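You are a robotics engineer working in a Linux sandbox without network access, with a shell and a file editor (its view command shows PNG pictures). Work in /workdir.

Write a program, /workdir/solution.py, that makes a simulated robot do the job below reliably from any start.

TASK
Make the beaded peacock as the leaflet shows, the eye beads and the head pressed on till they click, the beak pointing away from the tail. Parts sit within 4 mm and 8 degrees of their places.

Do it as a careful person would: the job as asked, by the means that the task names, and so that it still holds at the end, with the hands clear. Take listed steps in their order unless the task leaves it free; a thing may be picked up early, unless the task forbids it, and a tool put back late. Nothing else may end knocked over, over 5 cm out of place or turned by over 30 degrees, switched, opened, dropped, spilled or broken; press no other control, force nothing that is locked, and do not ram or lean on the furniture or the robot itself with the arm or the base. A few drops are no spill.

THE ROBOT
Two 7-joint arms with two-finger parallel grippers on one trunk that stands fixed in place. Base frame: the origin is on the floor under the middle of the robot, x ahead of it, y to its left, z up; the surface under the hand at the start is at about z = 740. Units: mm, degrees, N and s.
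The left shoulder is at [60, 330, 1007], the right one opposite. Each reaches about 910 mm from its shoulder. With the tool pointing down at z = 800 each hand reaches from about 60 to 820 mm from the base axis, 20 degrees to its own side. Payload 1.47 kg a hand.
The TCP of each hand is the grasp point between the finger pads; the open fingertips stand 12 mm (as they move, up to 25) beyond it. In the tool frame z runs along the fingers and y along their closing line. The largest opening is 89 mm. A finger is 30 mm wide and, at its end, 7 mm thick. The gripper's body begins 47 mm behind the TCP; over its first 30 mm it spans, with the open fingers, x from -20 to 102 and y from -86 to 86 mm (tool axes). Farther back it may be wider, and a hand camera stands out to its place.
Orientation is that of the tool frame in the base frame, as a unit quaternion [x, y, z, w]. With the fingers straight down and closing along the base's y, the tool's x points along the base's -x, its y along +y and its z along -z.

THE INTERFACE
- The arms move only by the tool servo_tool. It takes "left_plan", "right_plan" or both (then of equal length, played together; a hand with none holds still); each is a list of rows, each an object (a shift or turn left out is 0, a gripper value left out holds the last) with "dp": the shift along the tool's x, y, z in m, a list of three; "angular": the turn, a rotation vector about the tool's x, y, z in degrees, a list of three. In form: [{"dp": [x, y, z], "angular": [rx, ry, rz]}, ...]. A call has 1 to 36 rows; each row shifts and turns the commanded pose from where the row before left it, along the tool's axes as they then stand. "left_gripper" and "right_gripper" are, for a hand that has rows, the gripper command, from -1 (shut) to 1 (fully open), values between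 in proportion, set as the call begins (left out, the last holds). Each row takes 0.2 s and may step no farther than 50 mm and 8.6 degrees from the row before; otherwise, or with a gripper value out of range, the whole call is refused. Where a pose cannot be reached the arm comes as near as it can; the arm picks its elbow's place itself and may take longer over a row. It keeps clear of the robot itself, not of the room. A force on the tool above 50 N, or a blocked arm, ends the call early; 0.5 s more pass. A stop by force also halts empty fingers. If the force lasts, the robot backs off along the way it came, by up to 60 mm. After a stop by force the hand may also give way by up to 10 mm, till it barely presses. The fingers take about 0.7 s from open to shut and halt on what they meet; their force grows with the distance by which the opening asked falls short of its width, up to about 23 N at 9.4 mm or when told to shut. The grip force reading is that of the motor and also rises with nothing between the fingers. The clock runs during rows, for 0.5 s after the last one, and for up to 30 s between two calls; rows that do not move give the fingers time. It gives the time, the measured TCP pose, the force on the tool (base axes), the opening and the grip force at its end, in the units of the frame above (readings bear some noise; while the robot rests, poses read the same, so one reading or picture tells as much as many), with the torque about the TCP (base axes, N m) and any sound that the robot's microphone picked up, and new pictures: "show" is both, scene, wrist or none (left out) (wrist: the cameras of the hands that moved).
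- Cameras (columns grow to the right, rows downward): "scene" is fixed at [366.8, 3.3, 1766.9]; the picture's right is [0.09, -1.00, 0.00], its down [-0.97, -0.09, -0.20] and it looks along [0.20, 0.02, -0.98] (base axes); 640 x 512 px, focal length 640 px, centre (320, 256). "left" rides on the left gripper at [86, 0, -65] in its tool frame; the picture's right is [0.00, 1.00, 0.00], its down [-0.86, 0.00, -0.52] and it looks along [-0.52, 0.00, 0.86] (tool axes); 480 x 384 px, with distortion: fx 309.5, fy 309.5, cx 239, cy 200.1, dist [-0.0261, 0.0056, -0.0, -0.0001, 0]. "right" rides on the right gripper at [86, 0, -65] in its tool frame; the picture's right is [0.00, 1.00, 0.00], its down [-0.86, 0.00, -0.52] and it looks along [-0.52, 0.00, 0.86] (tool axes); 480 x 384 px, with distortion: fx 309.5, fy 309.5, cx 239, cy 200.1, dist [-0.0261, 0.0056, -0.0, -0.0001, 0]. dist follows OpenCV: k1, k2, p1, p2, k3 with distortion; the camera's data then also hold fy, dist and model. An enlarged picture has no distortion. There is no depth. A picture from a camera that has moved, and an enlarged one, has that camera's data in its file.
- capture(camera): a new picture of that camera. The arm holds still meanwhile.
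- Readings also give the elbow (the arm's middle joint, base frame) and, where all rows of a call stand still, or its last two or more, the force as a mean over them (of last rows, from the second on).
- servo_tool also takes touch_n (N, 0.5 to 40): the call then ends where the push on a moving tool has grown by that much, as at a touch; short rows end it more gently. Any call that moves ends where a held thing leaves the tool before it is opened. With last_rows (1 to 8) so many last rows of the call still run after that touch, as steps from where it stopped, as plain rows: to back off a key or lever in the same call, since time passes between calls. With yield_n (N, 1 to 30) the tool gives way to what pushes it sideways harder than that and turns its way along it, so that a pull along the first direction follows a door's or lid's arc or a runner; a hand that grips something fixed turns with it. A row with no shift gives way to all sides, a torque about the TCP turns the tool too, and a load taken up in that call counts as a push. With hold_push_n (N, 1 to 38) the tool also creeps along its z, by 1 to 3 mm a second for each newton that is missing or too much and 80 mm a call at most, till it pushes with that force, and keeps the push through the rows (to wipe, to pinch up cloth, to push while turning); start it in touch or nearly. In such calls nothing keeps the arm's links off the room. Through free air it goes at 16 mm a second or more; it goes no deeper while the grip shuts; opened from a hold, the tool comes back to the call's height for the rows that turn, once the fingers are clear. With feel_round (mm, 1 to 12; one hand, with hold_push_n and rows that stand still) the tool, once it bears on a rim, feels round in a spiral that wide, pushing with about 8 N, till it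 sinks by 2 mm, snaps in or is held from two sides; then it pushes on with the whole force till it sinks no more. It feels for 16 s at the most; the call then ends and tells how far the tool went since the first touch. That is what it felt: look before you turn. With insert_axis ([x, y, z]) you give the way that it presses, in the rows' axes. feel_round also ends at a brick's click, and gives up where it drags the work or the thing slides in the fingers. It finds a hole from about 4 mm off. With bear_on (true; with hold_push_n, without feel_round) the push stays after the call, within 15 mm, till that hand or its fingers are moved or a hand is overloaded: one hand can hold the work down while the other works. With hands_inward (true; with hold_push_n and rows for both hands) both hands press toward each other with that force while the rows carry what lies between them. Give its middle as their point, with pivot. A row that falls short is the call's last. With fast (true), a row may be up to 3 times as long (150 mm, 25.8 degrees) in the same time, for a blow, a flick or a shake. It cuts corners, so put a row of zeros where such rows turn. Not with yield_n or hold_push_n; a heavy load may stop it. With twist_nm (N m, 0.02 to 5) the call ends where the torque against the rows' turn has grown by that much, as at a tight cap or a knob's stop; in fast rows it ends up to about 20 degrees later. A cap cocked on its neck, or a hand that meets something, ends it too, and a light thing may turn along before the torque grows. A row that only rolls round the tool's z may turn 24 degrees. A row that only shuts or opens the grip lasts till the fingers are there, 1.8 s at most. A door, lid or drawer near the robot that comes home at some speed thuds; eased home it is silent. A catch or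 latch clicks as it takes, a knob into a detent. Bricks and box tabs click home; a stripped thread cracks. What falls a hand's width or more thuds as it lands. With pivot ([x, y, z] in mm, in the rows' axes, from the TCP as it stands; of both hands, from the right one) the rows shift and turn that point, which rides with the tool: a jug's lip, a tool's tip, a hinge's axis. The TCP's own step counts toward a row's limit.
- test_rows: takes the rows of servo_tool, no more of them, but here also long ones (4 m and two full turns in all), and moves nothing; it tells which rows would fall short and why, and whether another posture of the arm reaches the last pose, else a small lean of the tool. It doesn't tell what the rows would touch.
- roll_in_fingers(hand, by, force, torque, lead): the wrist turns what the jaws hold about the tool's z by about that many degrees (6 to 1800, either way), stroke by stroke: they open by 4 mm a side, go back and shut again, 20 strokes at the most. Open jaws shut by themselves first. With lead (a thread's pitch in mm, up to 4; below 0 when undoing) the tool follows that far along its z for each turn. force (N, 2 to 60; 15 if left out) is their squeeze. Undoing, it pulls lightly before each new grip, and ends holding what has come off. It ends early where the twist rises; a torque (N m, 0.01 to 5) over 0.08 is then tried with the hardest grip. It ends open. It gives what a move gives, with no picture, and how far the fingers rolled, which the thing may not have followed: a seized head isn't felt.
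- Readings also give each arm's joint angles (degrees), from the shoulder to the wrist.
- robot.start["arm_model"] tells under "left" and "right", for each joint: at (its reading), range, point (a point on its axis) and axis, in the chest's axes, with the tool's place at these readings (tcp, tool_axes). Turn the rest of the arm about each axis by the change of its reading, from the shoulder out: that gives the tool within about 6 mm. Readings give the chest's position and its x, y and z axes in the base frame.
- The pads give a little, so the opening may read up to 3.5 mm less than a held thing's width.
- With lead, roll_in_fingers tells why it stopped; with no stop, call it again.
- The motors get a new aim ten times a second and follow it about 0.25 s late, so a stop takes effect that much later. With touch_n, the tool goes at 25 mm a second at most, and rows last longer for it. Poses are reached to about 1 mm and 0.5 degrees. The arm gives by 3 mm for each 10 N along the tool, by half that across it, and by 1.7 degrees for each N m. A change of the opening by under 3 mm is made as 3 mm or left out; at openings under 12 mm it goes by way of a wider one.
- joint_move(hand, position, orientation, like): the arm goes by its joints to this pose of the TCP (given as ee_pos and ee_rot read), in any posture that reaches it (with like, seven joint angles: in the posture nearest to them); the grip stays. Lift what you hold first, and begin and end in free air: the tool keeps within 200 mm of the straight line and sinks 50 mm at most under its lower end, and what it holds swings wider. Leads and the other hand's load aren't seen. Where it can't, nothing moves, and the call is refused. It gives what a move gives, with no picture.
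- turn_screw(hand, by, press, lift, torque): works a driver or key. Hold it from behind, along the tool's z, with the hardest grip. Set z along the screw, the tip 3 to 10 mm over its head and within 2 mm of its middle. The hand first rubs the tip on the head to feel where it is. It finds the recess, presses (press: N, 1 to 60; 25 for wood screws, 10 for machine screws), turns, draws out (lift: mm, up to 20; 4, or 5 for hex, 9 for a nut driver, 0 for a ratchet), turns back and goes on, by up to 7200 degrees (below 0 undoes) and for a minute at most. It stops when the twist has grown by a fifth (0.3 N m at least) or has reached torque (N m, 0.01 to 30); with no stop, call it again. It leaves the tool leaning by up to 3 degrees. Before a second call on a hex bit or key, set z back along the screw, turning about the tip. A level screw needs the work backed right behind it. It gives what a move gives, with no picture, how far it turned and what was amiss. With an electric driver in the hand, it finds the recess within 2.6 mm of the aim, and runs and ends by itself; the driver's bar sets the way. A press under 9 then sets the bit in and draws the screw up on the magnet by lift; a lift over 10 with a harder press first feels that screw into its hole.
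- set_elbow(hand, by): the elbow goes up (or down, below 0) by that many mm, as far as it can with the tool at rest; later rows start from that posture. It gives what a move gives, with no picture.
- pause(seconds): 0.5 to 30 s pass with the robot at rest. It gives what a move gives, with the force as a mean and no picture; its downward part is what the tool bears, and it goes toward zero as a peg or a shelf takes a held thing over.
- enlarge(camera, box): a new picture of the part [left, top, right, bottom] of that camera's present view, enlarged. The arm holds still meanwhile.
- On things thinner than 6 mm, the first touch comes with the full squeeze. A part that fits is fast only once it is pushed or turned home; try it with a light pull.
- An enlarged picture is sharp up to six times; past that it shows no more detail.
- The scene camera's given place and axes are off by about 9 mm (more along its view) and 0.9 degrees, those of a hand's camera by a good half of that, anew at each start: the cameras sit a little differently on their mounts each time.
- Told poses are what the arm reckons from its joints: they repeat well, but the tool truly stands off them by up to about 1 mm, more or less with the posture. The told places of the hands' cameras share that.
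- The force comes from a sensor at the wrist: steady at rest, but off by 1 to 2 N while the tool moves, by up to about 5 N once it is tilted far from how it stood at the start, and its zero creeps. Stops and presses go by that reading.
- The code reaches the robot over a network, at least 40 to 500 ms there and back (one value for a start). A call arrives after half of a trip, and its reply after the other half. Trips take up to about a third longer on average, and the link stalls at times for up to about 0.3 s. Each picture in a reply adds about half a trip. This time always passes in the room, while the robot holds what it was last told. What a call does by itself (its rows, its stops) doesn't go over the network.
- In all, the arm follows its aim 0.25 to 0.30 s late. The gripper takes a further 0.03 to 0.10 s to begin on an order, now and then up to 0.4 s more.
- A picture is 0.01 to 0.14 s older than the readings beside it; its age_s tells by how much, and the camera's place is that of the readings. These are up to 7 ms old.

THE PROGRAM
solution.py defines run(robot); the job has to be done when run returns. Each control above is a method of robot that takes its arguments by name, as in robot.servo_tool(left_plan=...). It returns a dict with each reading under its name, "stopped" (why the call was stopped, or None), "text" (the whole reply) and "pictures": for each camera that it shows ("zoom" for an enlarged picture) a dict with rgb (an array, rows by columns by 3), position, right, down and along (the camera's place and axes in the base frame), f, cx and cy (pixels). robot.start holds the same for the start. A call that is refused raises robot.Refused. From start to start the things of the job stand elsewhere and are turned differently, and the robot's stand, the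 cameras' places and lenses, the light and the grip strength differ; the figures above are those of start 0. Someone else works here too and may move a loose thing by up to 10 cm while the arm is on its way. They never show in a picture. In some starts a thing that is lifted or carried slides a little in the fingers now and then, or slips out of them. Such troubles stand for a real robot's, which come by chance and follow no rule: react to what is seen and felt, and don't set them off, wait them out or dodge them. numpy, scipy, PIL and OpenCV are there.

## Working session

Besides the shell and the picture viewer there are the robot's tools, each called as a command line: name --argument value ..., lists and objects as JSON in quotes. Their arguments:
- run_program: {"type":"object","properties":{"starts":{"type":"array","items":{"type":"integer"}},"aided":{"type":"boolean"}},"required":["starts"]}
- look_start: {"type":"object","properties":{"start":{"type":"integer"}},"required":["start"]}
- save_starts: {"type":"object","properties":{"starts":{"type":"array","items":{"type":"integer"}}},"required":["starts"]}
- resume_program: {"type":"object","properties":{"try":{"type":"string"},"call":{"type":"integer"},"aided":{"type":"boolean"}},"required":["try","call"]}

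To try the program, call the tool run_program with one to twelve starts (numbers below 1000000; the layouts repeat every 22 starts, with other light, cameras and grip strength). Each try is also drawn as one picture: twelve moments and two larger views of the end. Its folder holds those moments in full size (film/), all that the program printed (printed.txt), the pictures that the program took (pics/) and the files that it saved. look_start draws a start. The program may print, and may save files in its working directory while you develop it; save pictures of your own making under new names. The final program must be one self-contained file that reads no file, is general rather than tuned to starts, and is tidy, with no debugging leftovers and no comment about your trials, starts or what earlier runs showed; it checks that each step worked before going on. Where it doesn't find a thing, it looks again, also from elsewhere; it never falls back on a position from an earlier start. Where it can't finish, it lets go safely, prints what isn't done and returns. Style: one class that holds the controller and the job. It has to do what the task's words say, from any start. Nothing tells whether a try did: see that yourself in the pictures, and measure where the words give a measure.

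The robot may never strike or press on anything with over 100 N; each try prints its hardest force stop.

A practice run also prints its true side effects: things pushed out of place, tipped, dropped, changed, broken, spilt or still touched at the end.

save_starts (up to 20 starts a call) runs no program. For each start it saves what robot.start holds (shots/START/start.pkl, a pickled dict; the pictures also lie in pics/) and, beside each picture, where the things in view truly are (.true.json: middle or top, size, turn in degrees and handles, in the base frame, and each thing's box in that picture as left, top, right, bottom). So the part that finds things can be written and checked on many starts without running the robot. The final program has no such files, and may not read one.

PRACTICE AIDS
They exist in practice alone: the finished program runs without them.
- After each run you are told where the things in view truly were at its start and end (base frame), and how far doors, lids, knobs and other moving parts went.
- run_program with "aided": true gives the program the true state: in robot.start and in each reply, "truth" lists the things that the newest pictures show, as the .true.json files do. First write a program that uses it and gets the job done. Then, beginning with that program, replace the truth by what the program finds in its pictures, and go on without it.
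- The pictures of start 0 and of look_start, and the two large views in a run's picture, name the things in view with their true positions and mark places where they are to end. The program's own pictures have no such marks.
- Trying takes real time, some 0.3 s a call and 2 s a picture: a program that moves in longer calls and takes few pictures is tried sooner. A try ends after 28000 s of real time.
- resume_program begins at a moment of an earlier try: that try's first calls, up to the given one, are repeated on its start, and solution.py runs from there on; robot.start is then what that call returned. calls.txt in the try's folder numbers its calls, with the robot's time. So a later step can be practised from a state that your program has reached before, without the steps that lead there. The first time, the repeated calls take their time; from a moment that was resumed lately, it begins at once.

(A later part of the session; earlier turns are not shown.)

```bash
cd /workdir; python3 -c "
import cv2,numpy as np
def sheet(ss,name):
    ims=[cv2.imread(f'shots/{s}/pics/000_scene.png') for s in ss]
    while len(ims)%3: ims.append(ims[0]*0)
    cv2.imwrite(name,np.vstack([np.hstack(ims[i:i+3]) for i in range(0,len(ims),3)]))
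sheet(range(8,14),'v/a.png'); sheet(range(14,22),'v/b.png')
"; python3 - <<'EOF'
import json,glob,pickle
for s in range(22):
    seen={}
    for f in sorted(glob.glob(f'/workdir/shots/{s}/pics/*.true.json')):
        for t in json.load(open(f))['things']:
            seen[(t['name'],tuple(t['centre']))]=t
    d=pickle.load(open(f'/workdir/shots/{s}/start.pkl','rb'))
    L=list(seen.values())
    pl=[t for t in L if 'plinth' in t['name']][0]
    print(s,'plinth',pl['centre'],pl['yaw'],'cam',d['pictures']['scene']['position'],d['pictures']['scene']['f'],'L',d['left_ee_pos'],'R',d['right_ee_pos'],'chest',d['chest position'])
    print('    tilts',[(t['name'].replace('large ','')[:4],t['tilt']) for t in sorted(L,key=lambda t:t['name']) if 'plinth' not in t['name'] and 'quill' not in t['name']], 'quill',[t['centre'][:2] for t in L if t['name']=='quill'][:1])
print(set(t['name'] for t in L))
EOF
```

```text
0 plinth [594.0, -12.0, 785.0] 174.0 cam [ 366.8    3.3 1766.9] 640.0 L [411.1, 212.2, 1085.6] R [443.1, -132.9, 1020.4] chest [-0.1, -0.1, 1007.2]
    tilts [('eye ', 92), ('eye ', 90), ('eye ', 92), ('eye ', 90), ('lapi', 0), ('navy', 0), ('navy', 0), ('navy', 0), ('teal', 0), ('teal', 0)] quill [[682.0, 365.0]]
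1 plinth [616.0, -7.0, 785.0] -64.0 cam [ 312.1 -151.4 1880.3] 703.4 L [448.0, 669.7, 1058.8] R [402.5, -227.7, 1100.1] chest [0.1, -0.0, 1007.0]
    tilts [('eye ', 90), ('eye ', 105), ('eye ', 90), ('eye ', 90), ('lapi', 0), ('navy', 0), ('navy', 0), ('navy', 0), ('teal', 0), ('teal', 0)] quill [[681.0, 315.0]]
2 plinth [551.0, -46.0, 785.0] -142.0 cam [ 238.9  356.8 1850.6] 703.4 L [458.0, 658.4, 1086.5] R [418.0, -199.2, 1013.6] chest [-0.0, 0.1, 1007.0]
    tilts [('eye ', 92), ('eye ', 92), ('eye ', 92), ('eye ', 0), ('lapi', 0), ('navy', 0), ('navy', 0), ('navy', 0), ('teal', 0), ('teal', 0)] quill [[631.0, 315.0]]
3 plinth [604.0, 23.0, 785.0] -21.0 cam [ 279.   344.  1843.4] 703.4 L [347.2, 609.5, 1002.3] R [422.8, -188.1, 1018.6] chest [-0.1, 0.2, 1007.1]
    tilts [('eye ', 90), ('eye ', 90), ('eye ', 87), ('eye ', 105), ('lapi', 0), ('navy', 0), ('navy', 0), ('navy', 0), ('teal', 0), ('teal', 0)] quill [[681.0, 365.0]]
4 plinth [593.0, -47.0, 785.0] -90.0 cam [ 343.     3.4 1897.4] 689.2 L [482.7, 626.1, 1034.8] R [539.9, -356.0, 1046.5] chest [0.1, -0.0, 1006.9]
    tilts [('eye ', 90), ('eye ', 92), ('eye ', 90), ('eye ', 92), ('lapi', 0), ('navy', 0), ('navy', 0), ('navy', 0), ('teal', 0), ('teal', 0)] quill [[682.0, 265.0]]
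5 plinth [600.0, -5.0, 785.0] 11.0 cam [ 301.3  208.2 1877.8] 634.8 L [330.8, 625.7, 991.1] R [377.9, -101.9, 1088.3] chest [-0.1, -0.1, 1007.2]
    tilts [('eye ', 92), ('eye ', 0), ('eye ', 92), ('eye ', 92), ('lapi', 83), ('navy', 0), ('navy', 0), ('navy', 0), ('teal', 0), ('teal', 0)] quill [[682.0, 365.0]]
6 plinth [630.0, -71.0, 785.0] 3.0 cam [ 371.1   -5.5 1803.9] 702.8 L [359.2, 155.1, 1091.2] R [406.1, -222.1, 1052.9] chest [0.1, -0.0, 1007.1]
    tilts [('eye ', 90), ('eye ', 90), ('eye ', 92), ('eye ', 90), ('lapi', 0), ('navy', 87), ('navy', 0), ('navy', 0), ('teal', 87), ('teal', 0)] quill [[681.0, 315.0]]
7 plinth [611.0, -7.0, 785.0] 170.0 cam [ 275.9  675.  1688.3] 636.7 L [356.1, 599.3, 1094.5] R [432.3, -165.2, 1041.8] chest [-0.1, 0.1, 1007.1]
    tilts [('eye ', 105), ('eye ', 90), ('eye ', 90), ('eye ', 105), ('lapi', 0), ('navy', 0), ('navy', 87), ('navy', 0), ('teal', 0), ('teal', 0)] quill [[631.0, 365.0]]
8 plinth [690.0, 1.0, 785.0] 169.0 cam [  72.8  766.  1999.5] 703.4 L [455.1, 661.9, 997.4] R [463.9, -268.1, 993.6] chest [0.1, -0.0, 1006.8]
    tilts [('eye ', 105), ('eye ', 92), ('eye ', 90), ('eye ', 92), ('lapi', 0), ('navy', 0), ('navy', 0), ('navy', 0), ('teal', 0), ('teal', 0)] quill [[731.0, 315.0]]
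9 plinth [657.0, -17.0, 785.0] 170.0 cam [  86.7  399.  2170.1] 703.4 L [451.8, 665.8, 1007.2] R [404.0, -225.2, 1063.7] chest [0.1, 0.1, 1007.1]
    tilts [('eye ', 92), ('eye ', 90), ('eye ', 90), ('eye ', 92), ('lapi', 0), ('navy', 87), ('navy', 0), ('navy', 0), ('teal', 0), ('teal', 180)] quill [[681.0, 315.0]]
10 plinth [537.0, -74.0, 785.0] -116.0 cam [ 236.7  954.5 1593.2] 703.4 L [443.1, 132.9, 1041.5] R [400.9, -231.9, 1034.4] chest [-0.1, 0.0, 1007.0]
    tilts [('eye ', 90), ('eye ', 92), ('eye ', 93), ('eye ', 105), ('lapi', 0), ('navy', 0), ('navy', 0), ('navy', 93), ('teal', 0), ('teal', 87)] quill [[619.0, 268.0]]
11 plinth [573.0, 50.0, 785.0] 119.0 cam [ 268.3  310.1 1856.8] 620.6 L [327.6, 627.5, 1023.3] R [423.7, -185.2, 1070.8] chest [-0.1, -0.1, 1007.0]
    tilts [('eye ', 90), ('eye ', 90), ('eye ', 92), ('eye ', 90), ('lapi', 0), ('navy', 0), ('navy', 0), ('navy', 0), ('teal', 0), ('teal', 0)] quill [[631.0, 365.0]]
12 plinth [699.0, -31.0, 785.0] -9.0 cam [ 274.1  -84.6 2010.4] 703.4 L [458.8, 657.2, 1077.3] R [335.1, -621.5, 1010.8] chest [-0.1, -0.2, 1006.9]
    tilts [('eye ', 90), ('eye ', 92), ('eye ', 92), ('eye ', 92), ('lapi', 0), ('navy', 0), ('navy', 0), ('navy', 0), ('teal', 0), ('teal', 0)] quill [[731.0, 315.0]]
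13 plinth [580.0, 35.0, 785.0] 47.0 cam [ 336.5 -169.7 1764.5] 546.1 L [407.4, 219.3, 1067.1] R [411.6, -211.8, 1093.7] chest [-0.1, -0.1, 1007.1]
    tilts [('eye ', 93), ('eye ', 92), ('eye ', 90), ('eye ', 90), ('lapi', 0), ('navy', 0), ('navy', 0), ('navy', 0), ('teal', 0), ('teal', 0)] quill [[631.0, 365.0]]
14 plinth [631.0, 22.0, 785.0] -108.0 cam [ 227.5  220.2 1861.7] 642.6 L [352.2, 603.4, 1040.5] R [422.9, -188.9, 1047.7] chest [0.0, -0.1, 1006.9]
    tilts [('eye ', 92), ('eye ', 90), ('eye ', 90), ('eye ', 90), ('lapi', 0), ('navy', 0), ('navy', 0), ('navy', 0), ('teal', 0), ('teal', 93)] quill [[731.0, 365.0]]
15 plinth [650.0, 135.0, 785.0] -77.0 cam [ 291.8   18.9 1799.4] 542.1 L [557.2, 353.2, 1031.5] R [437.6, -151.8, 1038.9] chest [0.0, -0.1, 1007.0]
    tilts [('eye ', 92), ('eye ', 105), ('eye ', 106), ('eye ', 92), ('lapi', 0), ('navy', 0), ('navy', 0), ('navy', 0), ('teal', 0), ('teal', 0)] quill [[681.0, 465.0]]
16 plinth [581.0, -101.0, 785.0] 0.0 cam [ 271.2  178.9 1885.9] 703.4 L [488.0, 618.4, 1043.0] R [443.8, -277.6, 1002.1] chest [0.1, -0.0, 1007.1]
    tilts [('eye ', 92), ('eye ', 92), ('eye ', 90), ('eye ', 105), ('lapi', 0), ('navy', 0), ('navy', 0), ('navy', 0), ('teal', 0), ('teal', 87)] quill [[682.0, 265.0]]
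17 plinth [637.0, -10.0, 785.0] 178.0 cam [ 252.8 1023.2 1581.9] 703.4 L [391.5, 245.9, 1100.3] R [447.9, -117.0, 1052.3] chest [0.1, 0.1, 1006.8]
    tilts [('eye ', 92), ('eye ', 105), ('eye ', 90), ('eye ', 90), ('lapi', 0), ('navy', 0), ('navy', 0), ('navy', 0), ('teal', 0), ('teal', 0)] quill [[732.0, 365.0]]
18 plinth [633.0, 10.0, 785.0] -82.0 cam [ 140.1  316.5 2214.9] 703.4 L [451.1, 666.2, 1051.1] R [564.9, -310.3, 1003.5] chest [-0.1, 0.0, 1006.9]
    tilts [('eye ', 105), ('eye ', 90), ('eye ', 90), ('eye ', 90), ('lapi', 0), ('navy', 0), ('navy', 0), ('navy', 0), ('teal', 87), ('teal', 0)] quill [[682.0, 315.0]]
19 plinth [521.0, 24.0, 785.0] 119.0 cam [ 354.4 -192.6 1747.7] 574.6 L [586.3, 292.3, 1000.2] R [440.1, -143.0, 1033.1] chest [-0.1, -0.1, 1007.1]
    tilts [('eye ', 92), ('eye ', 92), ('eye ', 92), ('eye ', 90), ('lapi', 0), ('navy', 0), ('navy', 0), ('navy', 0), ('teal', 0), ('teal', 0)] quill [[631.0, 365.0]]
20 plinth [610.0, 43.0, 785.0] 55.0 cam [ 307.7  311.6 1846.5] 590.5 L [344.2, 611.8, 1049.5] R [437.0, -151.5, 1003.7] chest [0.1, 0.1, 1007.0]
    tilts [('eye ', 92), ('eye ', 92), ('eye ', 92), ('eye ', 92), ('lapi', 0), ('navy', 0), ('navy', 0), ('navy', 0), ('teal', 0), ('teal', 0)] quill [[681.0, 365.0]]
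21 plinth [637.0, 141.0, 785.0] -21.0 cam [ 409.3 -164.3 1735.8] 557.0 L [420.4, 282.8, 1040.3] R [447.9, -115.2, 999.9] chest [0.1, 0.0, 1007.0]
    tilts [('eye ', 90), ('eye ', 92), ('eye ', 92), ('eye ', 90), ('lapi', 0), ('navy', 0), ('navy', 0), ('navy', 0), ('teal', 0), ('teal', 0)] quill [[751.0, 469.0]]
{'large navy silk bead', 'eye bead', 'large teal silk bead', 'lapis body bead', 'quill', 'peacock plinth'}
```

View /workdir/v/a.png

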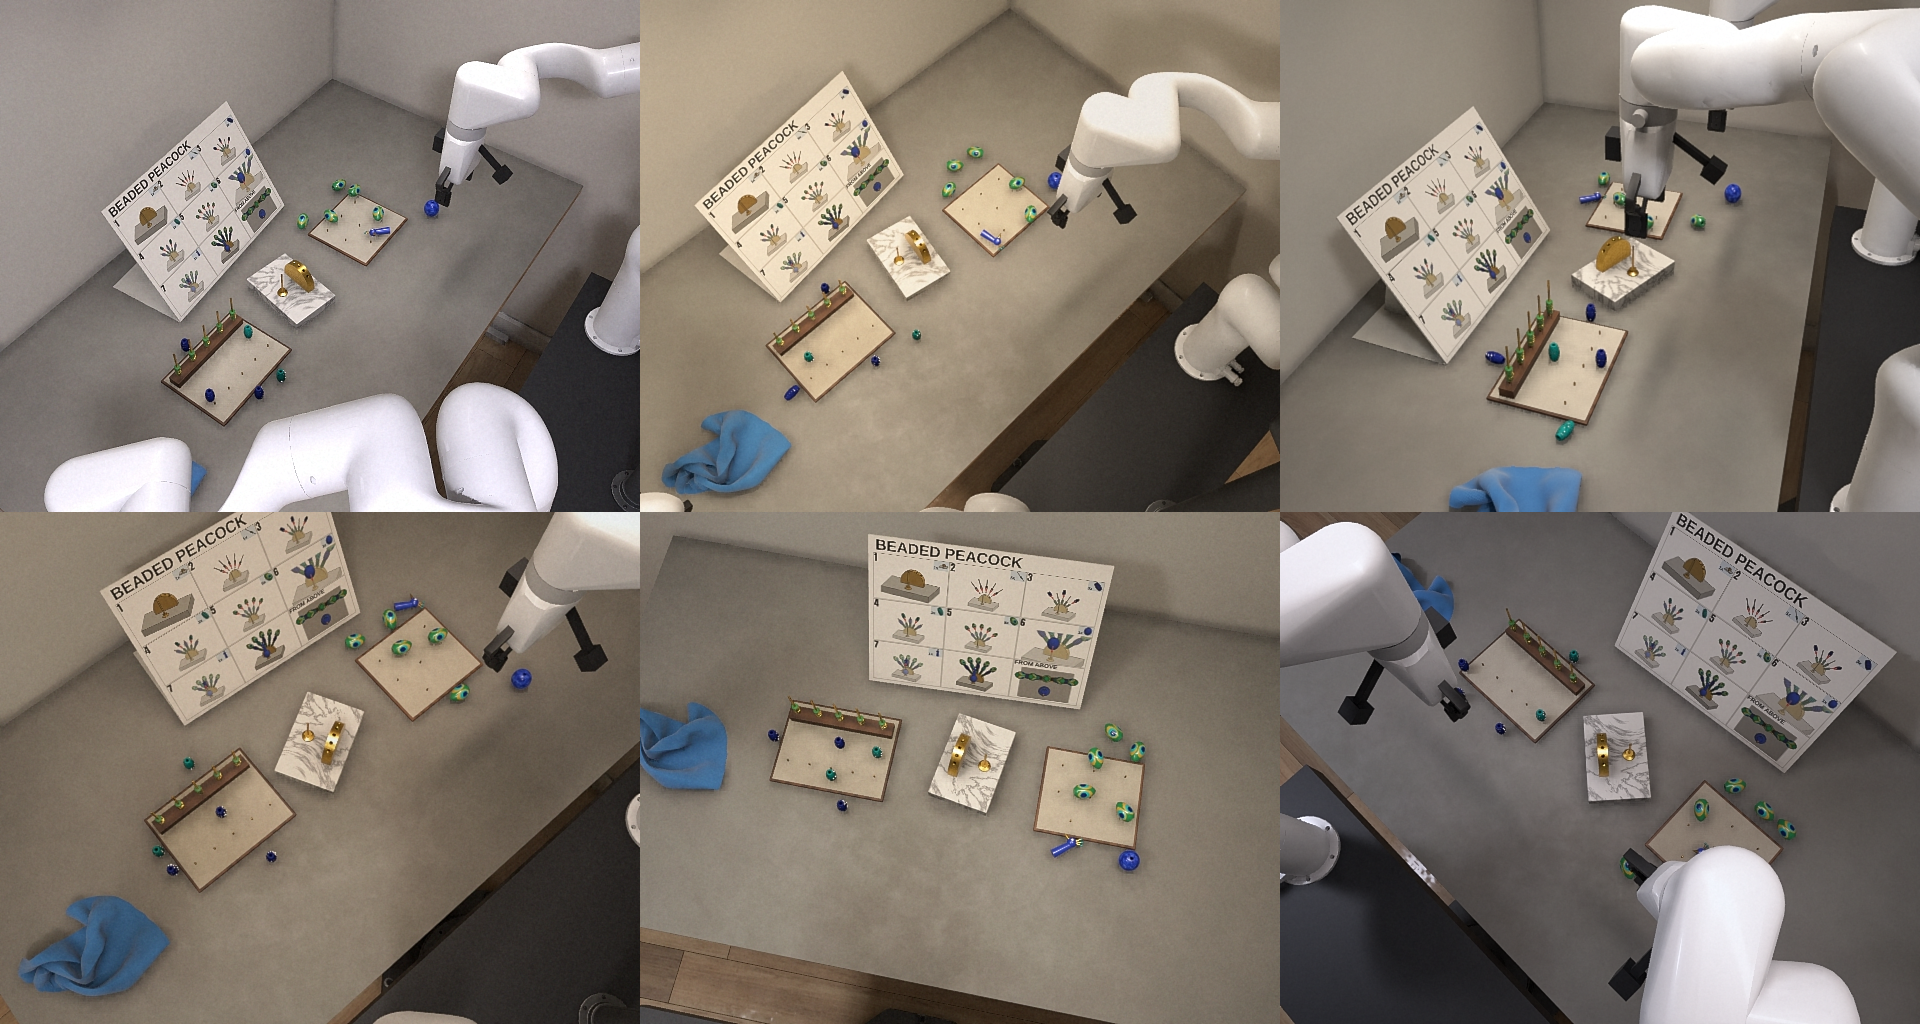

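View /workdir/v/b.png

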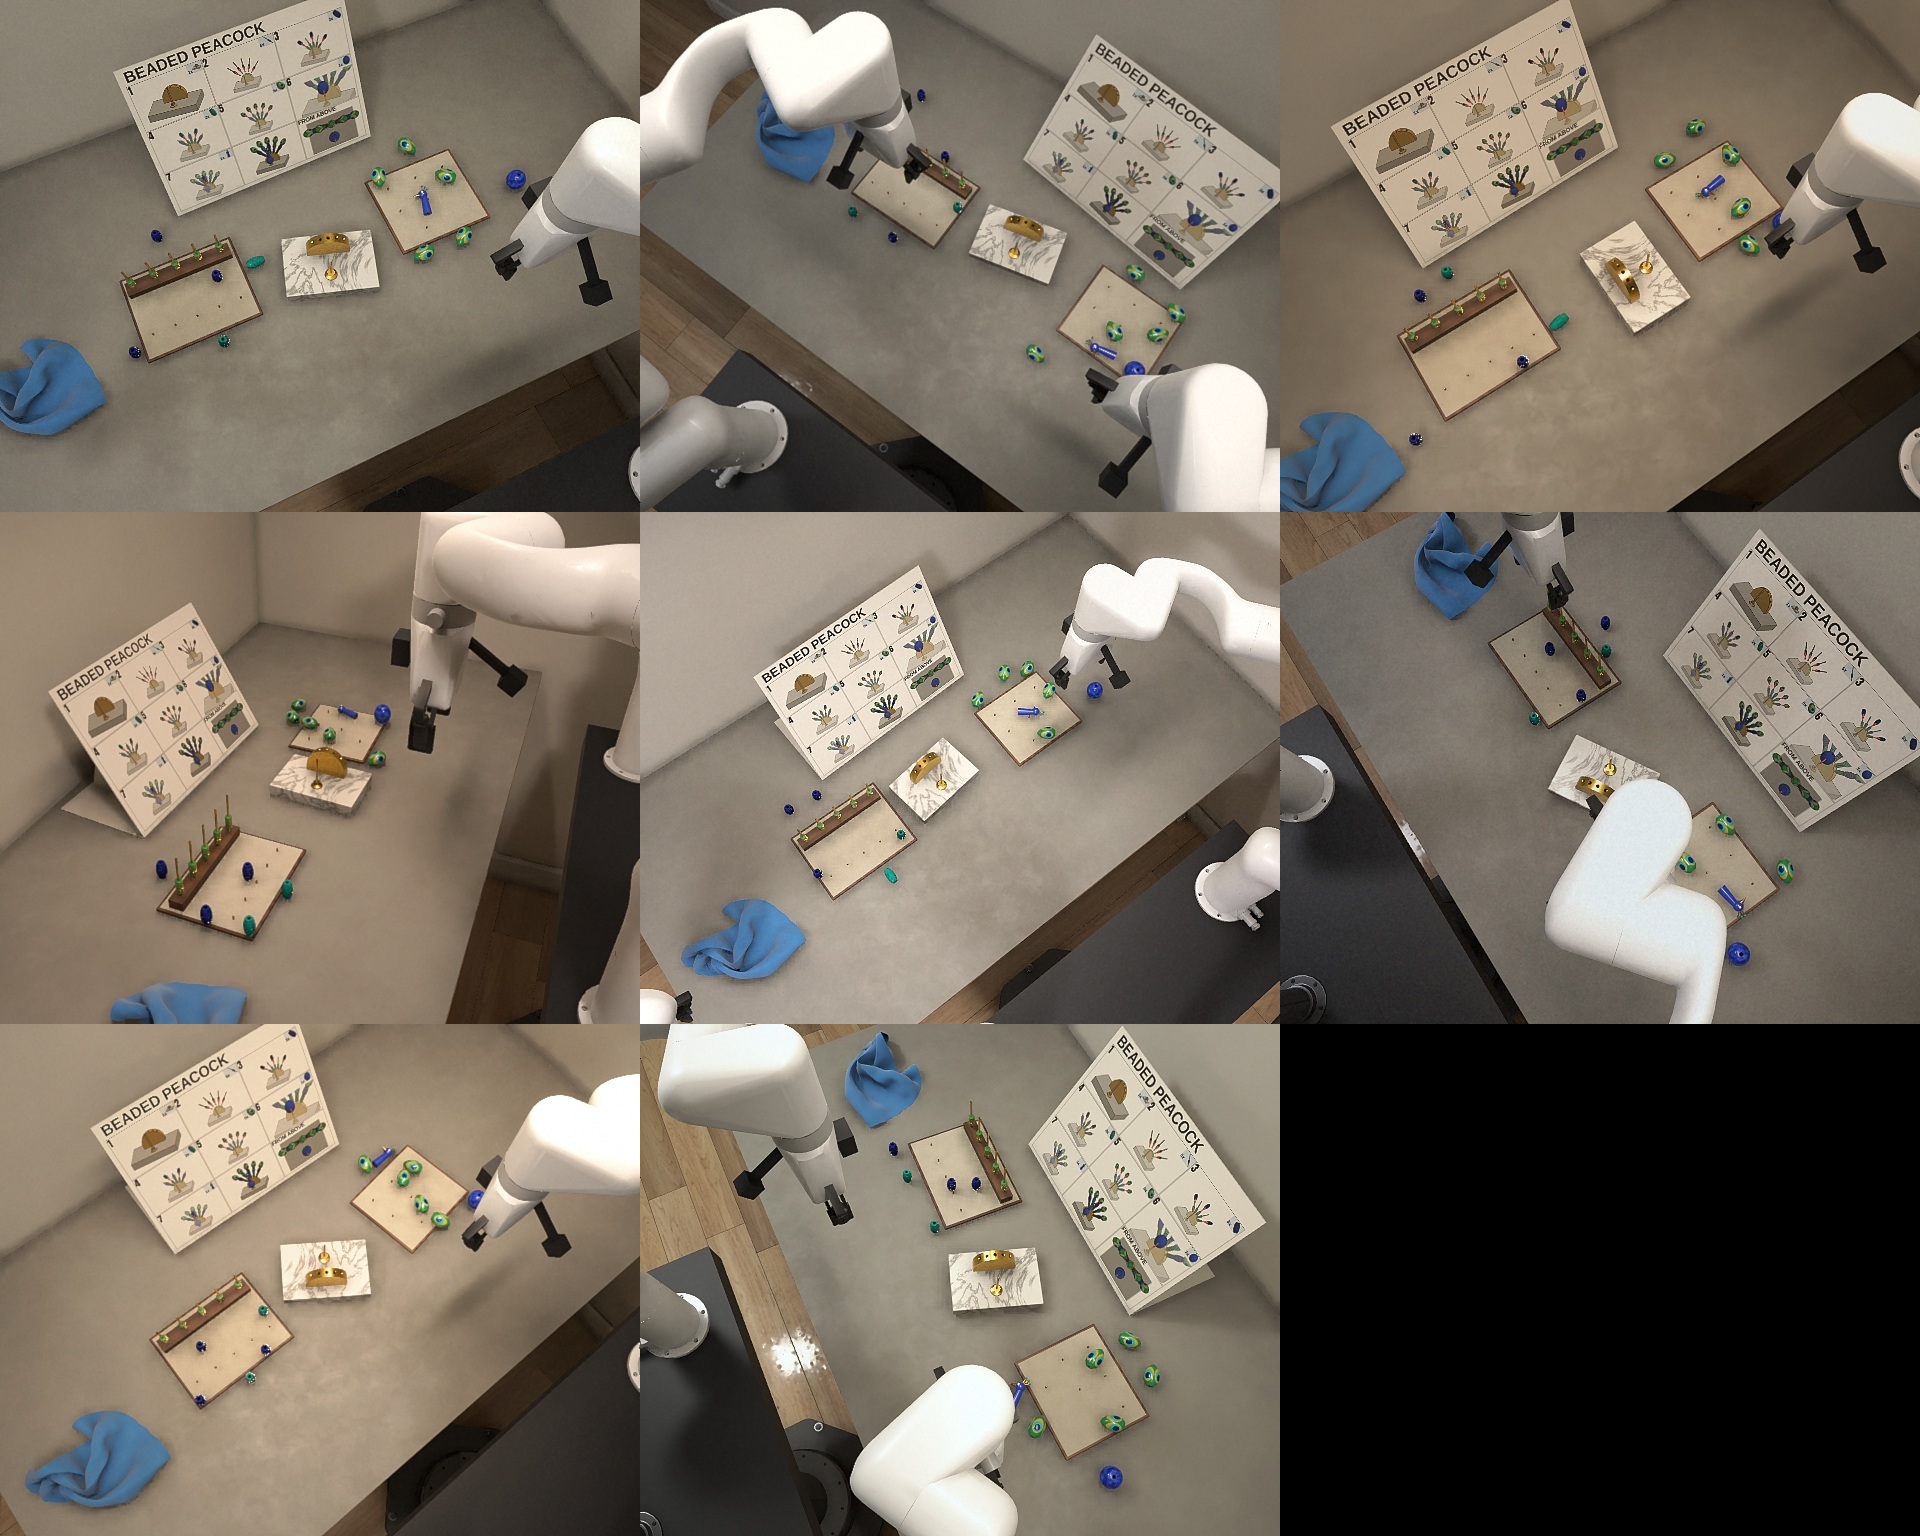

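```bash
cd /workdir; mkdir -p dev; cat > dev/base.py <<'EOF'
import numpy as np, cv2, pickle, os, time
from scipy.spatial.transform import Rotation as Rot
def U(v):
    v=np.asarray(v,float); return v/np.linalg.norm(v)
def frame(z,x):
    z=U(z); x=np.asarray(x,float); x=U(x-z*(x@z)); return np.column_stack([x,np.cross(z,x),z])
DOWN=frame([0,0,-1],[-1,0,0])
class B:
    def __init__(s,robot):
        s.r=robot; s.s=robot.start; s.n=0
        s.cmd={h:s.pose(h) for h in('left','right')}
    def pose(s,h):
        return np.array(s.s[h+'_ee_pos'],float),Rot.from_quat(s.s[h+'_ee_rot']).as_matrix()
    def rows(s,p0,R0,p1,R1,step=45,turn=8.):
        rv=Rot.from_matrix(R0.T@R1).as_rotvec()
        n=max(1,int(np.ceil(max(np.linalg.norm(p1-p0)/step,np.degrees(np.linalg.norm(rv))/turn))))
        out=[];R=R0
        for i in range(n):
            out.append({'dp':(R.T@(p1-p0)/n/1000).tolist(),'angular':np.degrees(rv/n).tolist()})
            R=R@Rot.from_rotvec(rv/n).as_matrix()
        return out
    def move(s,h,p,R=None,grip=None,step=45,**kw):
        p0,R0=s.pose(h); p=np.asarray(p,float)
        if R is None: R=R0
        rows=s.rows(p0,R0,p,R,step)
        if grip is not None: kw[h+'_gripper']=grip
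        for i in range(0,len(rows),36):
            s.s=s.r.servo_tool(**{h+'_plan':rows[i:i+36]},**kw)
        p1,R1=s.pose(h)
        print('move',h,p.round(1),'err',(p1-p).round(1),'ang',np.degrees(Rot.from_matrix(R1@R.T).as_rotvec()).round(1),s.s['stopped'],s.s[h+'_joint angles'],'t',s.s['t'])
        return s.s
    def keep(s,r,name):
        d={k:v for k,v in r.items()}
        pickle.dump(d,open(name+'.pkl','wb'))
        for c,p in r.get('pictures',{}).items():
            cv2.imwrite(name+'_'+c+'.png',p['rgb'][...,::-1])
        return r
    def zoom(s,cam,box,name):
        return s.keep(s.r.enlarge(camera=cam,box=[int(b) for b in box]),name)
    def cap(s,cam,name):
        return s.keep(s.r.capture(camera=cam),name)
def project(pic,P):
    d=np.asarray(P,float)-pic['position']
    x,y,z=d@pic['right'],d@pic['down'],d@pic['along']
    return np.stack([pic['cx']+pic['f']*x/z,pic['cy']+pic['f']*y/z],-1)
EOF
cat dev/base.py > solution.py; cat >> solution.py <<'EOF'
def run(robot):
    b=B(robot)
    print(os.getcwd(), [m for m in dir(robot) if not m.startswith('_')])
    print(robot.start.keys())
    print(robot.start.get('truth'))
    r=b.zoom('scene',[110,0,430,200],'leaf')
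    print(r['text']); print({k:(v if k!='rgb' else v.shape) for k,v in r['pictures']['zoom'].items()})
    for j in range(3):
        for i in range(3):
            x=170+i*95+j*12; y=[60,110,160][j]-i*[15,15,15][j]
            b.zoom('scene',[x-55,max(0,y-44),x+55,y+44],f'leaf{j}{i}')
    b.zoom('scene',[285,205,395,335],'plinth')
    b.zoom('scene',[400,280,500,360],'head')
EOF
```

```text
(no output)
```

run_program --starts '[6]' --aided true

```text
start 6: the program ran to its end; ended at 1 s after 12 calls; force stops 0; side effects: none; picture: runs/003_start6/film.png
truly, at the start (base frame, mm): peacock plinth middle [630.0, -71.0, 785.0], turned 3.0 degrees; quill middle [681.0, 315.0, 799.0], turned 90.0 degrees; large navy silk bead middle [524.0, 310.0, 749.0], turned -106.0 degrees; quill middle [682.0, 273.0, 799.0], turned 90.0 degrees; large teal silk bead middle [523.0, 254.0, 749.0], turned -98.0 degrees; quill middle [682.0, 231.0, 799.0], turned 90.0 degrees; large navy silk bead middle [521.0, 153.0, 757.0], turned -180.0 degrees; quill middle [682.0, 189.0, 799.0], turned 90.0 degrees; large teal silk bead middle [620.0, 136.0, 766.0], turned 45.0 degrees; quill middle [682.0, 147.0, 799.0], turned 90.0 degrees; large navy silk bead middle [555.0, 164.0, 766.0], turned 81.0 degrees; lapis body bead middle [590.0, -413.0, 761.0], turned 2.0 degrees; eye bead middle [761.0, -286.0, 753.0], turned -153.0 degrees; eye bead middle [580.0, -198.0, 762.0], turned 9.0 degrees; eye bead middle [759.0, -385.0, 753.0], turned 138.0 degrees; eye bead middle [558.0, -266.0, 762.0], turned 76.0 degrees
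truly, at the end (base frame, mm): peacock plinth middle [630.0, -71.0, 785.0], turned 3.0 degrees; quill middle [681.0, 315.0, 799.0], turned 90.0 degrees; large navy silk bead middle [524.0, 310.0, 749.0], turned -106.0 degrees; quill middle [682.0, 273.0, 799.0], turned 90.0 degrees; large teal silk bead middle [523.0, 254.0, 749.0], turned -98.0 degrees; quill middle [682.0, 231.0, 799.0], turned 90.0 degrees; large navy silk bead middle [521.0, 153.0, 757.0], turned -180.0 degrees; quill middle [682.0, 189.0, 799.0], turned 90.0 degrees; large teal silk bead middle [620.0, 136.0, 766.0], turned 45.0 degrees; quill middle [682.0, 147.0, 799.0], turned 90.0 degrees; large navy silk bead middle [555.0, 164.0, 766.0], turned 81.0 degrees; lapis body bead middle [590.0, -413.0, 761.0], turned 2.0 degrees; eye bead middle [761.0, -286.0, 753.0], turned -153.0 degrees; eye bead middle [580.0, -198.0, 762.0], turned 9.0 degrees; eye bead middle [759.0, -385.0, 753.0], turned 138.0 degrees; eye bead middle [558.0, -266.0, 762.0], turned 76.0 degrees
116.0, 90.0], 'yaw': 3.0, 'tilt': 0, 'foot_top_z': [740.0, 830.0]}, {'name': 'quill', 'centre': [681.0, 315.0, 799.0], 'size': [12.0, 12.0, 100.0], 'yaw': 90.0, 'tilt': 2, 'foot_top_z': [749.0, 849.0]}, {'name': 'large navy silk bead', 'centre': [524.0, 310.0, 749.0], 'size': [19.0, 19.0, 34.0], 'yaw': -106.0, 'tilt': 87, 'foot_top_z': [735.0, 763.0]}, {'name': 'quill', 'centre': [682.0, 273.0, 799.0], 'size': [12.0, 12.0, 100.0], 'yaw': 90.0, 'tilt': 2, 'foot_top_z': [749.0, 849.0]}, {'name': 'large teal silk bead', 'centre': [523.0, 254.0, 749.0], 'size': [19.0, 19.0, 34.0], 'yaw': -98.0, 'tilt': 87, 'foot_top_z': [737.0, 761.0]}, {'name': 'quill', 'centre': [682.0, 231.0, 799.0], 'size': [12.0, 12.0, 100.0], 'yaw': 90.0, 'tilt':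 2, 'foot_top_z': [749.0, 849.0]}, {'name': 'large navy silk bead', 'centre': [521.0, 153.0, 757.0], 'size': [19.0, 19.0, 34.0], 'yaw': -180.0, 'tilt': 0, 'foot_top_z': [740.0, 774.0]}, {'name': 'quill', 'centre': [682.0, 189.0, 799.0], 'size': [12.0, 12.0, 100.0], 'yaw': 90.0, 'tilt': 2, 'foot_top_z': [749.0, 849.0]}, {'name': 'large teal silk bead', 'centre': [620.0, 136.0, 766.0], 'size': [19.0, 19.0, 34.0], 'yaw': 45.0, 'tilt': 0, 'foot_top_z': [749.0, 783.0]}, {'name': 'quill', 'centre': [682.0, 147.0, 799.0], 'size': [12.0, 12.0, 100.0], 'yaw': 90.0, 'tilt': 2, 'foot_top_z': [749.0, 849.0]}, {'name': 'large navy silk bead', 'centre': [555.0, 164.0, 766.0], 'size': [19.0, 19.0, 34.0], 'yaw': 81.0, 'tilt': 0, 'foot_top_z': [749.0, 783.0]}, {'name': 'lapis body bead', 'centre': [590.0, -413.0, 761.0], 'size': [38.0, 38.0, 42.0], 'yaw': 2.0, 'tilt': 0, 'foot_top_z': [740.0, 782.0]}, {'name': 'eye bead', 'centre': [761.0, -286.0, 753.0], 'size': [27.0, 27.0, 41.0], 'yaw': -153.0, 'tilt': 90, 'foot_top_z': [740.0, 767.0]}, {'name': 'eye bead', 'centre': [580.0, -198.0, 762.0], 'size': [27.0, 27.0, 41.0], 'yaw': 9.0, 'tilt': 90, 'foot_top_z': [749.0, 776.0]}, {'name': 'eye bead', 'centre': [759.0, -385.0, 753.0], 'size': [27.0, 27.0, 41.0], 'yaw': 138.0, 'tilt': 92, 'foot_top_z': [736.0, 770.0]}, {'name': 'eye bead', 'centre': [558.0, -266.0, 762.0], 'size': [27.0, 27.0, 41.0], 'yaw': 76.0, 'tilt': 90, 'foot_top_z': [749.0, 776.0]}]
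2.00 times; it has an f, cx and cy of its own
{'position': array([ 371.1,   -5.5, 1803.9]), 'right': array([-0.1329, -0.9911,  0.    ]), 'down': array([-0.9557,  0.1282, -0.2649]), 'along': array([ 0.2626, -0.0352, -0.9643]), 'f': 1405.7, 'cx': 420.0, 'cy': 512.0, 'age_s': 0.066, 'rgb': (512, 640, 3)}
```

```bash
cd /workdir; ls -R runs/003_start6 | head -70; head -c 700 runs/003_start6/printed.txt; cat runs/003_start6/calls.txt
```

```text
runs/003_start6:
calls.txt
film
film.png
head.pkl
head_zoom.png
leaf.pkl
leaf00.pkl
leaf00_zoom.png
leaf01.pkl
leaf01_zoom.png
leaf02.pkl
leaf02_zoom.png
leaf10.pkl
leaf10_zoom.png
leaf11.pkl
leaf11_zoom.png
leaf12.pkl
leaf12_zoom.png
leaf20.pkl
leaf20_zoom.png
leaf21.pkl
leaf21_zoom.png
leaf22.pkl
leaf22_zoom.png
leaf_zoom.png
pics
plinth.pkl
plinth_zoom.png
printed.txt
solution.py

runs/003_start6/film:
00_0s.png
01_0s.png
02_0s.png
03_0s.png
04_0s.png
05_0s.png
06_1s.png
07_1s.png
08_1s.png
09_1s.png
10_1s.png
11_1s.png

runs/003_start6/pics:
000_left.json
000_left.png
000_right.json
000_right.png
000_scene.json
000_scene.png
001_zoom.json
001_zoom.png
002_zoom.json
002_zoom.png
003_zoom.json
003_zoom.png
004_zoom.json
004_zoom.png
005_zoom.json
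005_zoom.png
006_zoom.json
006_zoom.png
007_zoom.json
007_zoom.png
008_zoom.json
008_zoom.png
009_zoom.json
/workdir/runs/003_start6 ['Refused', 'start']
dict_keys(['stopped', 'text', 't', 'left_ee_pos', 'left_ee_rot', 'left_wrist_force', 'left_ft_torque', 'left_opening', 'left_gripper_force', 'left_joint angles', 'left_elbow', 'right_ee_pos', 'right_ee_rot', 'right_wrist_force', 'right_ft_torque', 'right_opening', 'right_gripper_force', 'right_joint angles', 'right_elbow', 'chest position', 'chest axes', 'truth', 'pictures', 'arm_model'])
[{'name': 'peacock plinth', 'centre': [630.0, -71.0, 785.0], 'size': [170.0, 116.0, 90.0], 'yaw': 3.0, 'tilt': 0, 'foot_top_z': [740.0, 830.0]}, {'name': 'quill', 'centre': [681.0, 315.0, 799.0], 'size': [12.0, 12.0, 100.0], 'yaw': 90.0, 'tilt': 2, 'foot_top_z':1 0.0 s enlarge
2 0.2 s enlarge
3 0.3 s enlarge
4 0.4 s enlarge
5 0.5 s enlarge
6 0.6 s enlarge
7 0.7 s enlarge
8 0.8 s enlarge
9 0.9 s enlarge
10 1.0 s enlarge
11 1.1 s enlarge
12 1.2 s enlarge
```

```bash
cd /workdir; cat > dev/sheet.py <<'EOF'
import sys,cv2,numpy as np
def sheet(files,out,cols=3,scale=1.0,label=True):
    ims=[]
    for f in files:
        im=cv2.imread(f) if isinstance(f,str) else f
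        if scale!=1: im=cv2.resize(im,None,fx=scale,fy=scale,interpolation=cv2.INTER_AREA if scale<1 else cv2.INTER_CUBIC)
        if label and isinstance(f,str): cv2.putText(im,f.split('/')[-1][:-4],(3,14),0,0.45,(0,255,255),1)
        ims.append(im)
    H=max(i.shape[0] for i in ims);W=max(i.shape[1] for i in ims)
    ims=[cv2.copyMakeBorder(i,0,H-i.shape[0],0,W-i.shape[1],cv2.BORDER_CONSTANT) for i in ims]
    while len(ims)%cols: ims.append(ims[0]*0)
    cv2.imwrite(out,np.vstack([np.hstack(ims[i:i+cols]) for i in range(0,len(ims),cols)]))
if __name__=='__main__':
    sheet(sys.argv[4:],sys.argv[1],int(sys.argv[2]),float(sys.argv[3]))
EOF
python3 dev/sheet.py v/a.png 3 1 runs/003_start6/leaf??_zoom.png;python3 dev/sheet.py v/b.png 2 1 runs/003_start6/{plinth,head}_zoom.png
```

```text
(no output)
```

View /workdir/v/a.png

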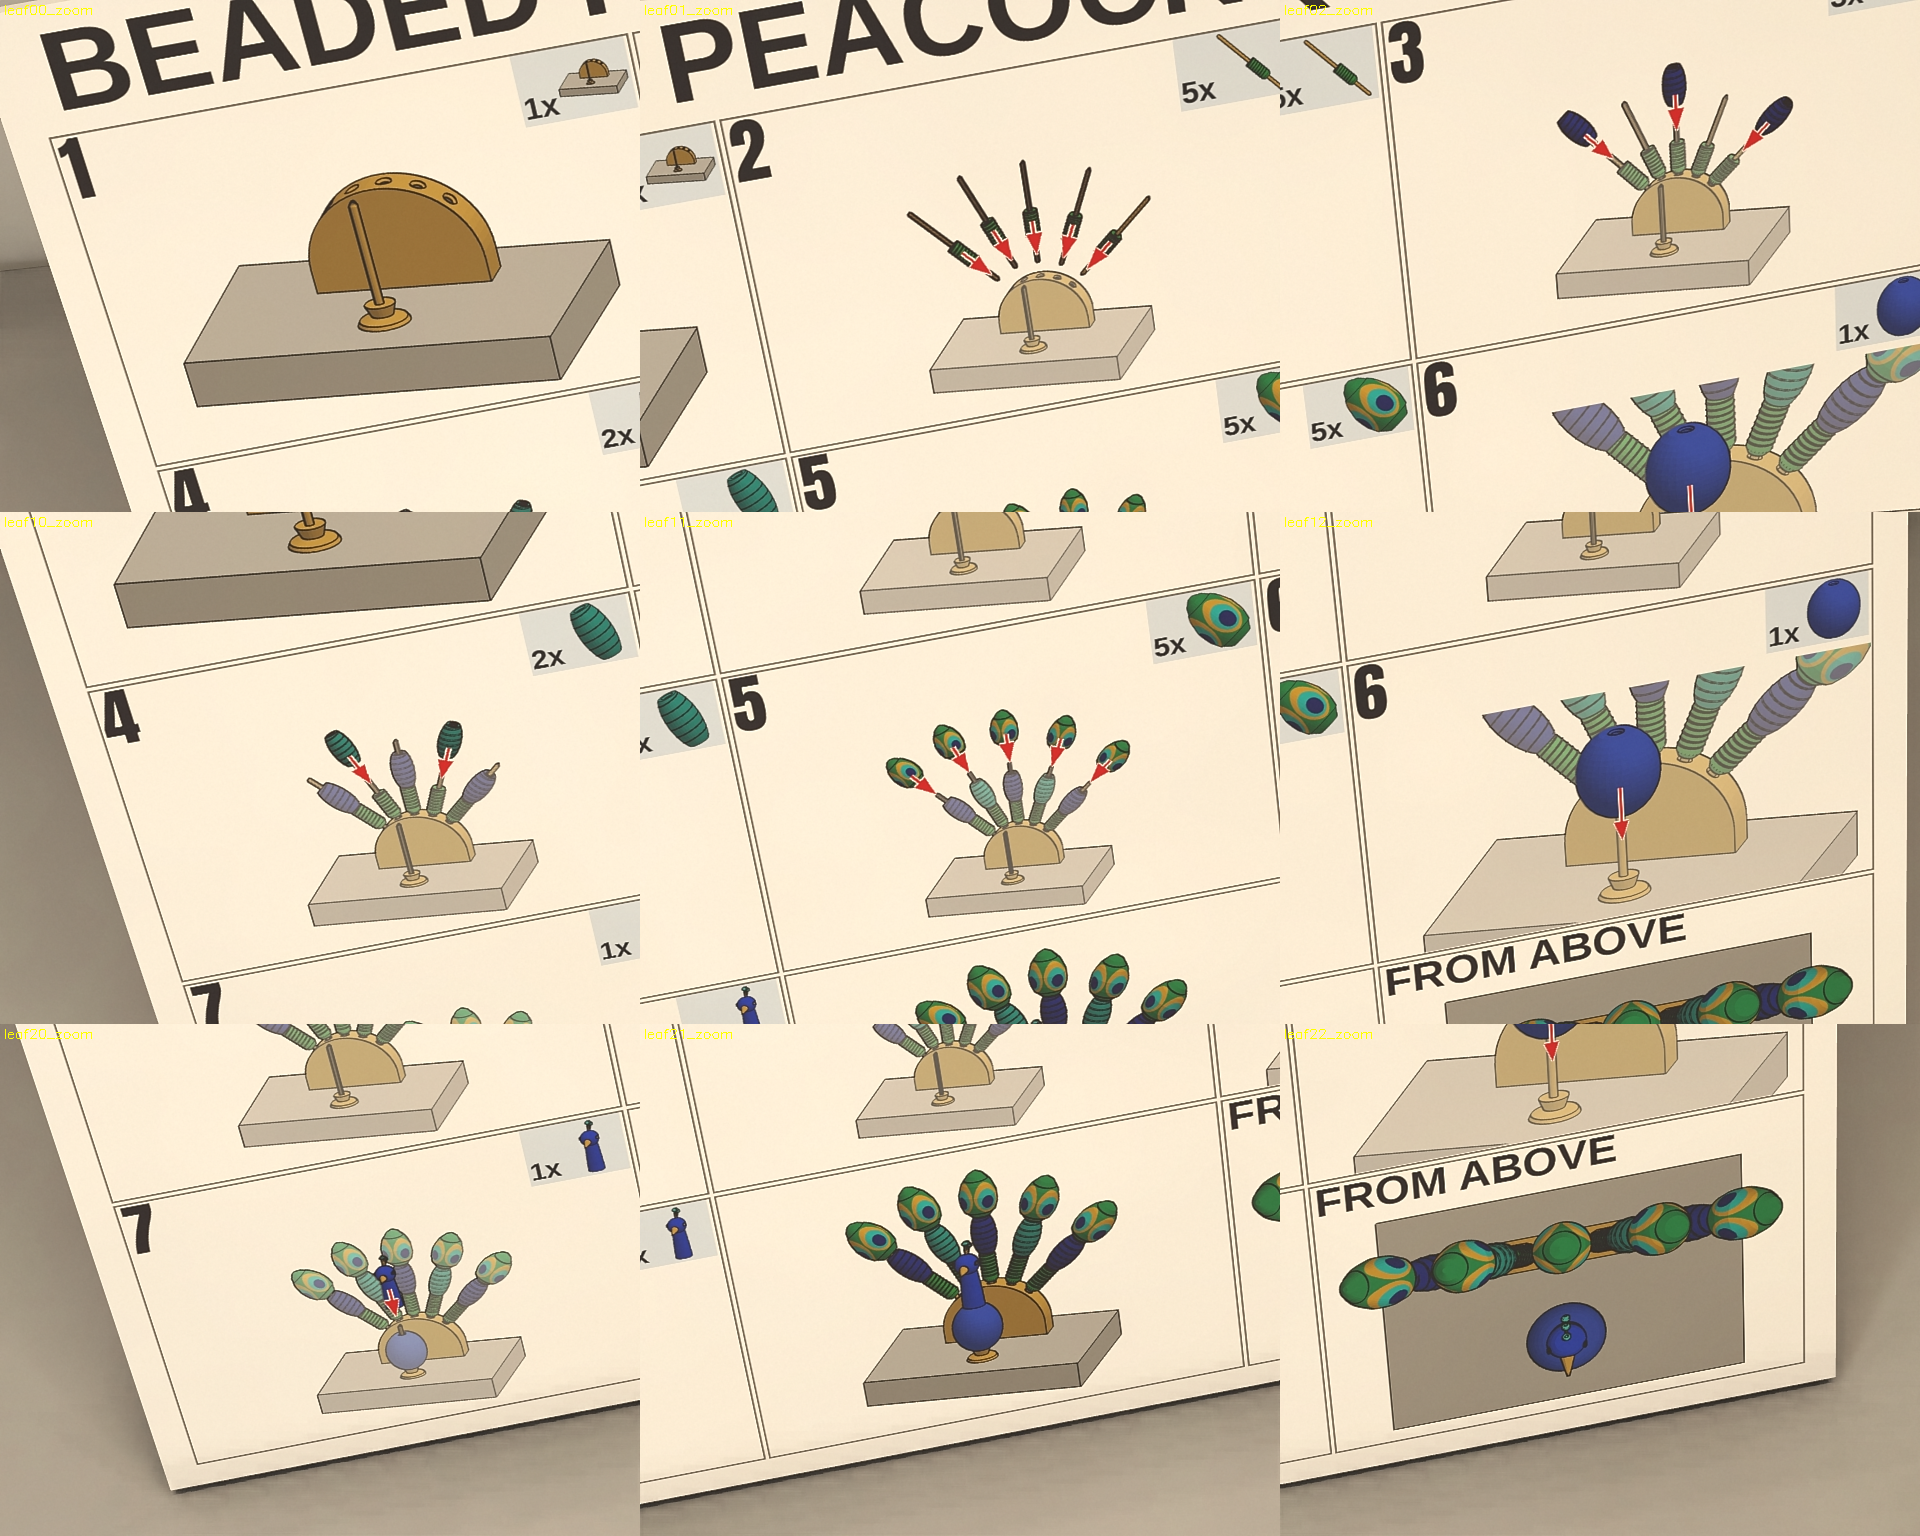

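View /workdir/v/b.png

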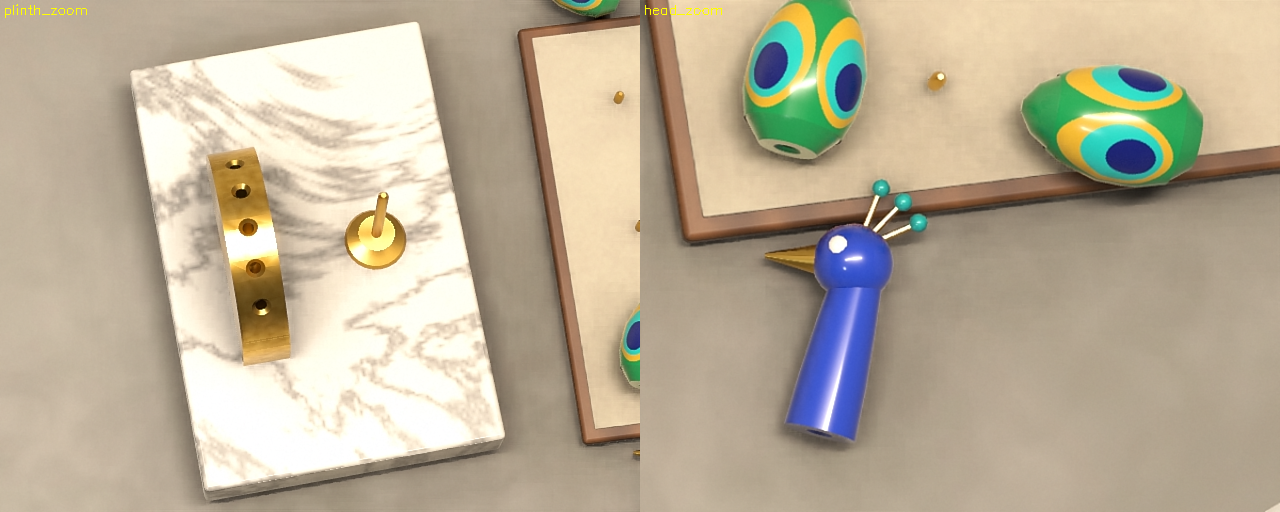

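View /workdir/runs/003_start6/film.png

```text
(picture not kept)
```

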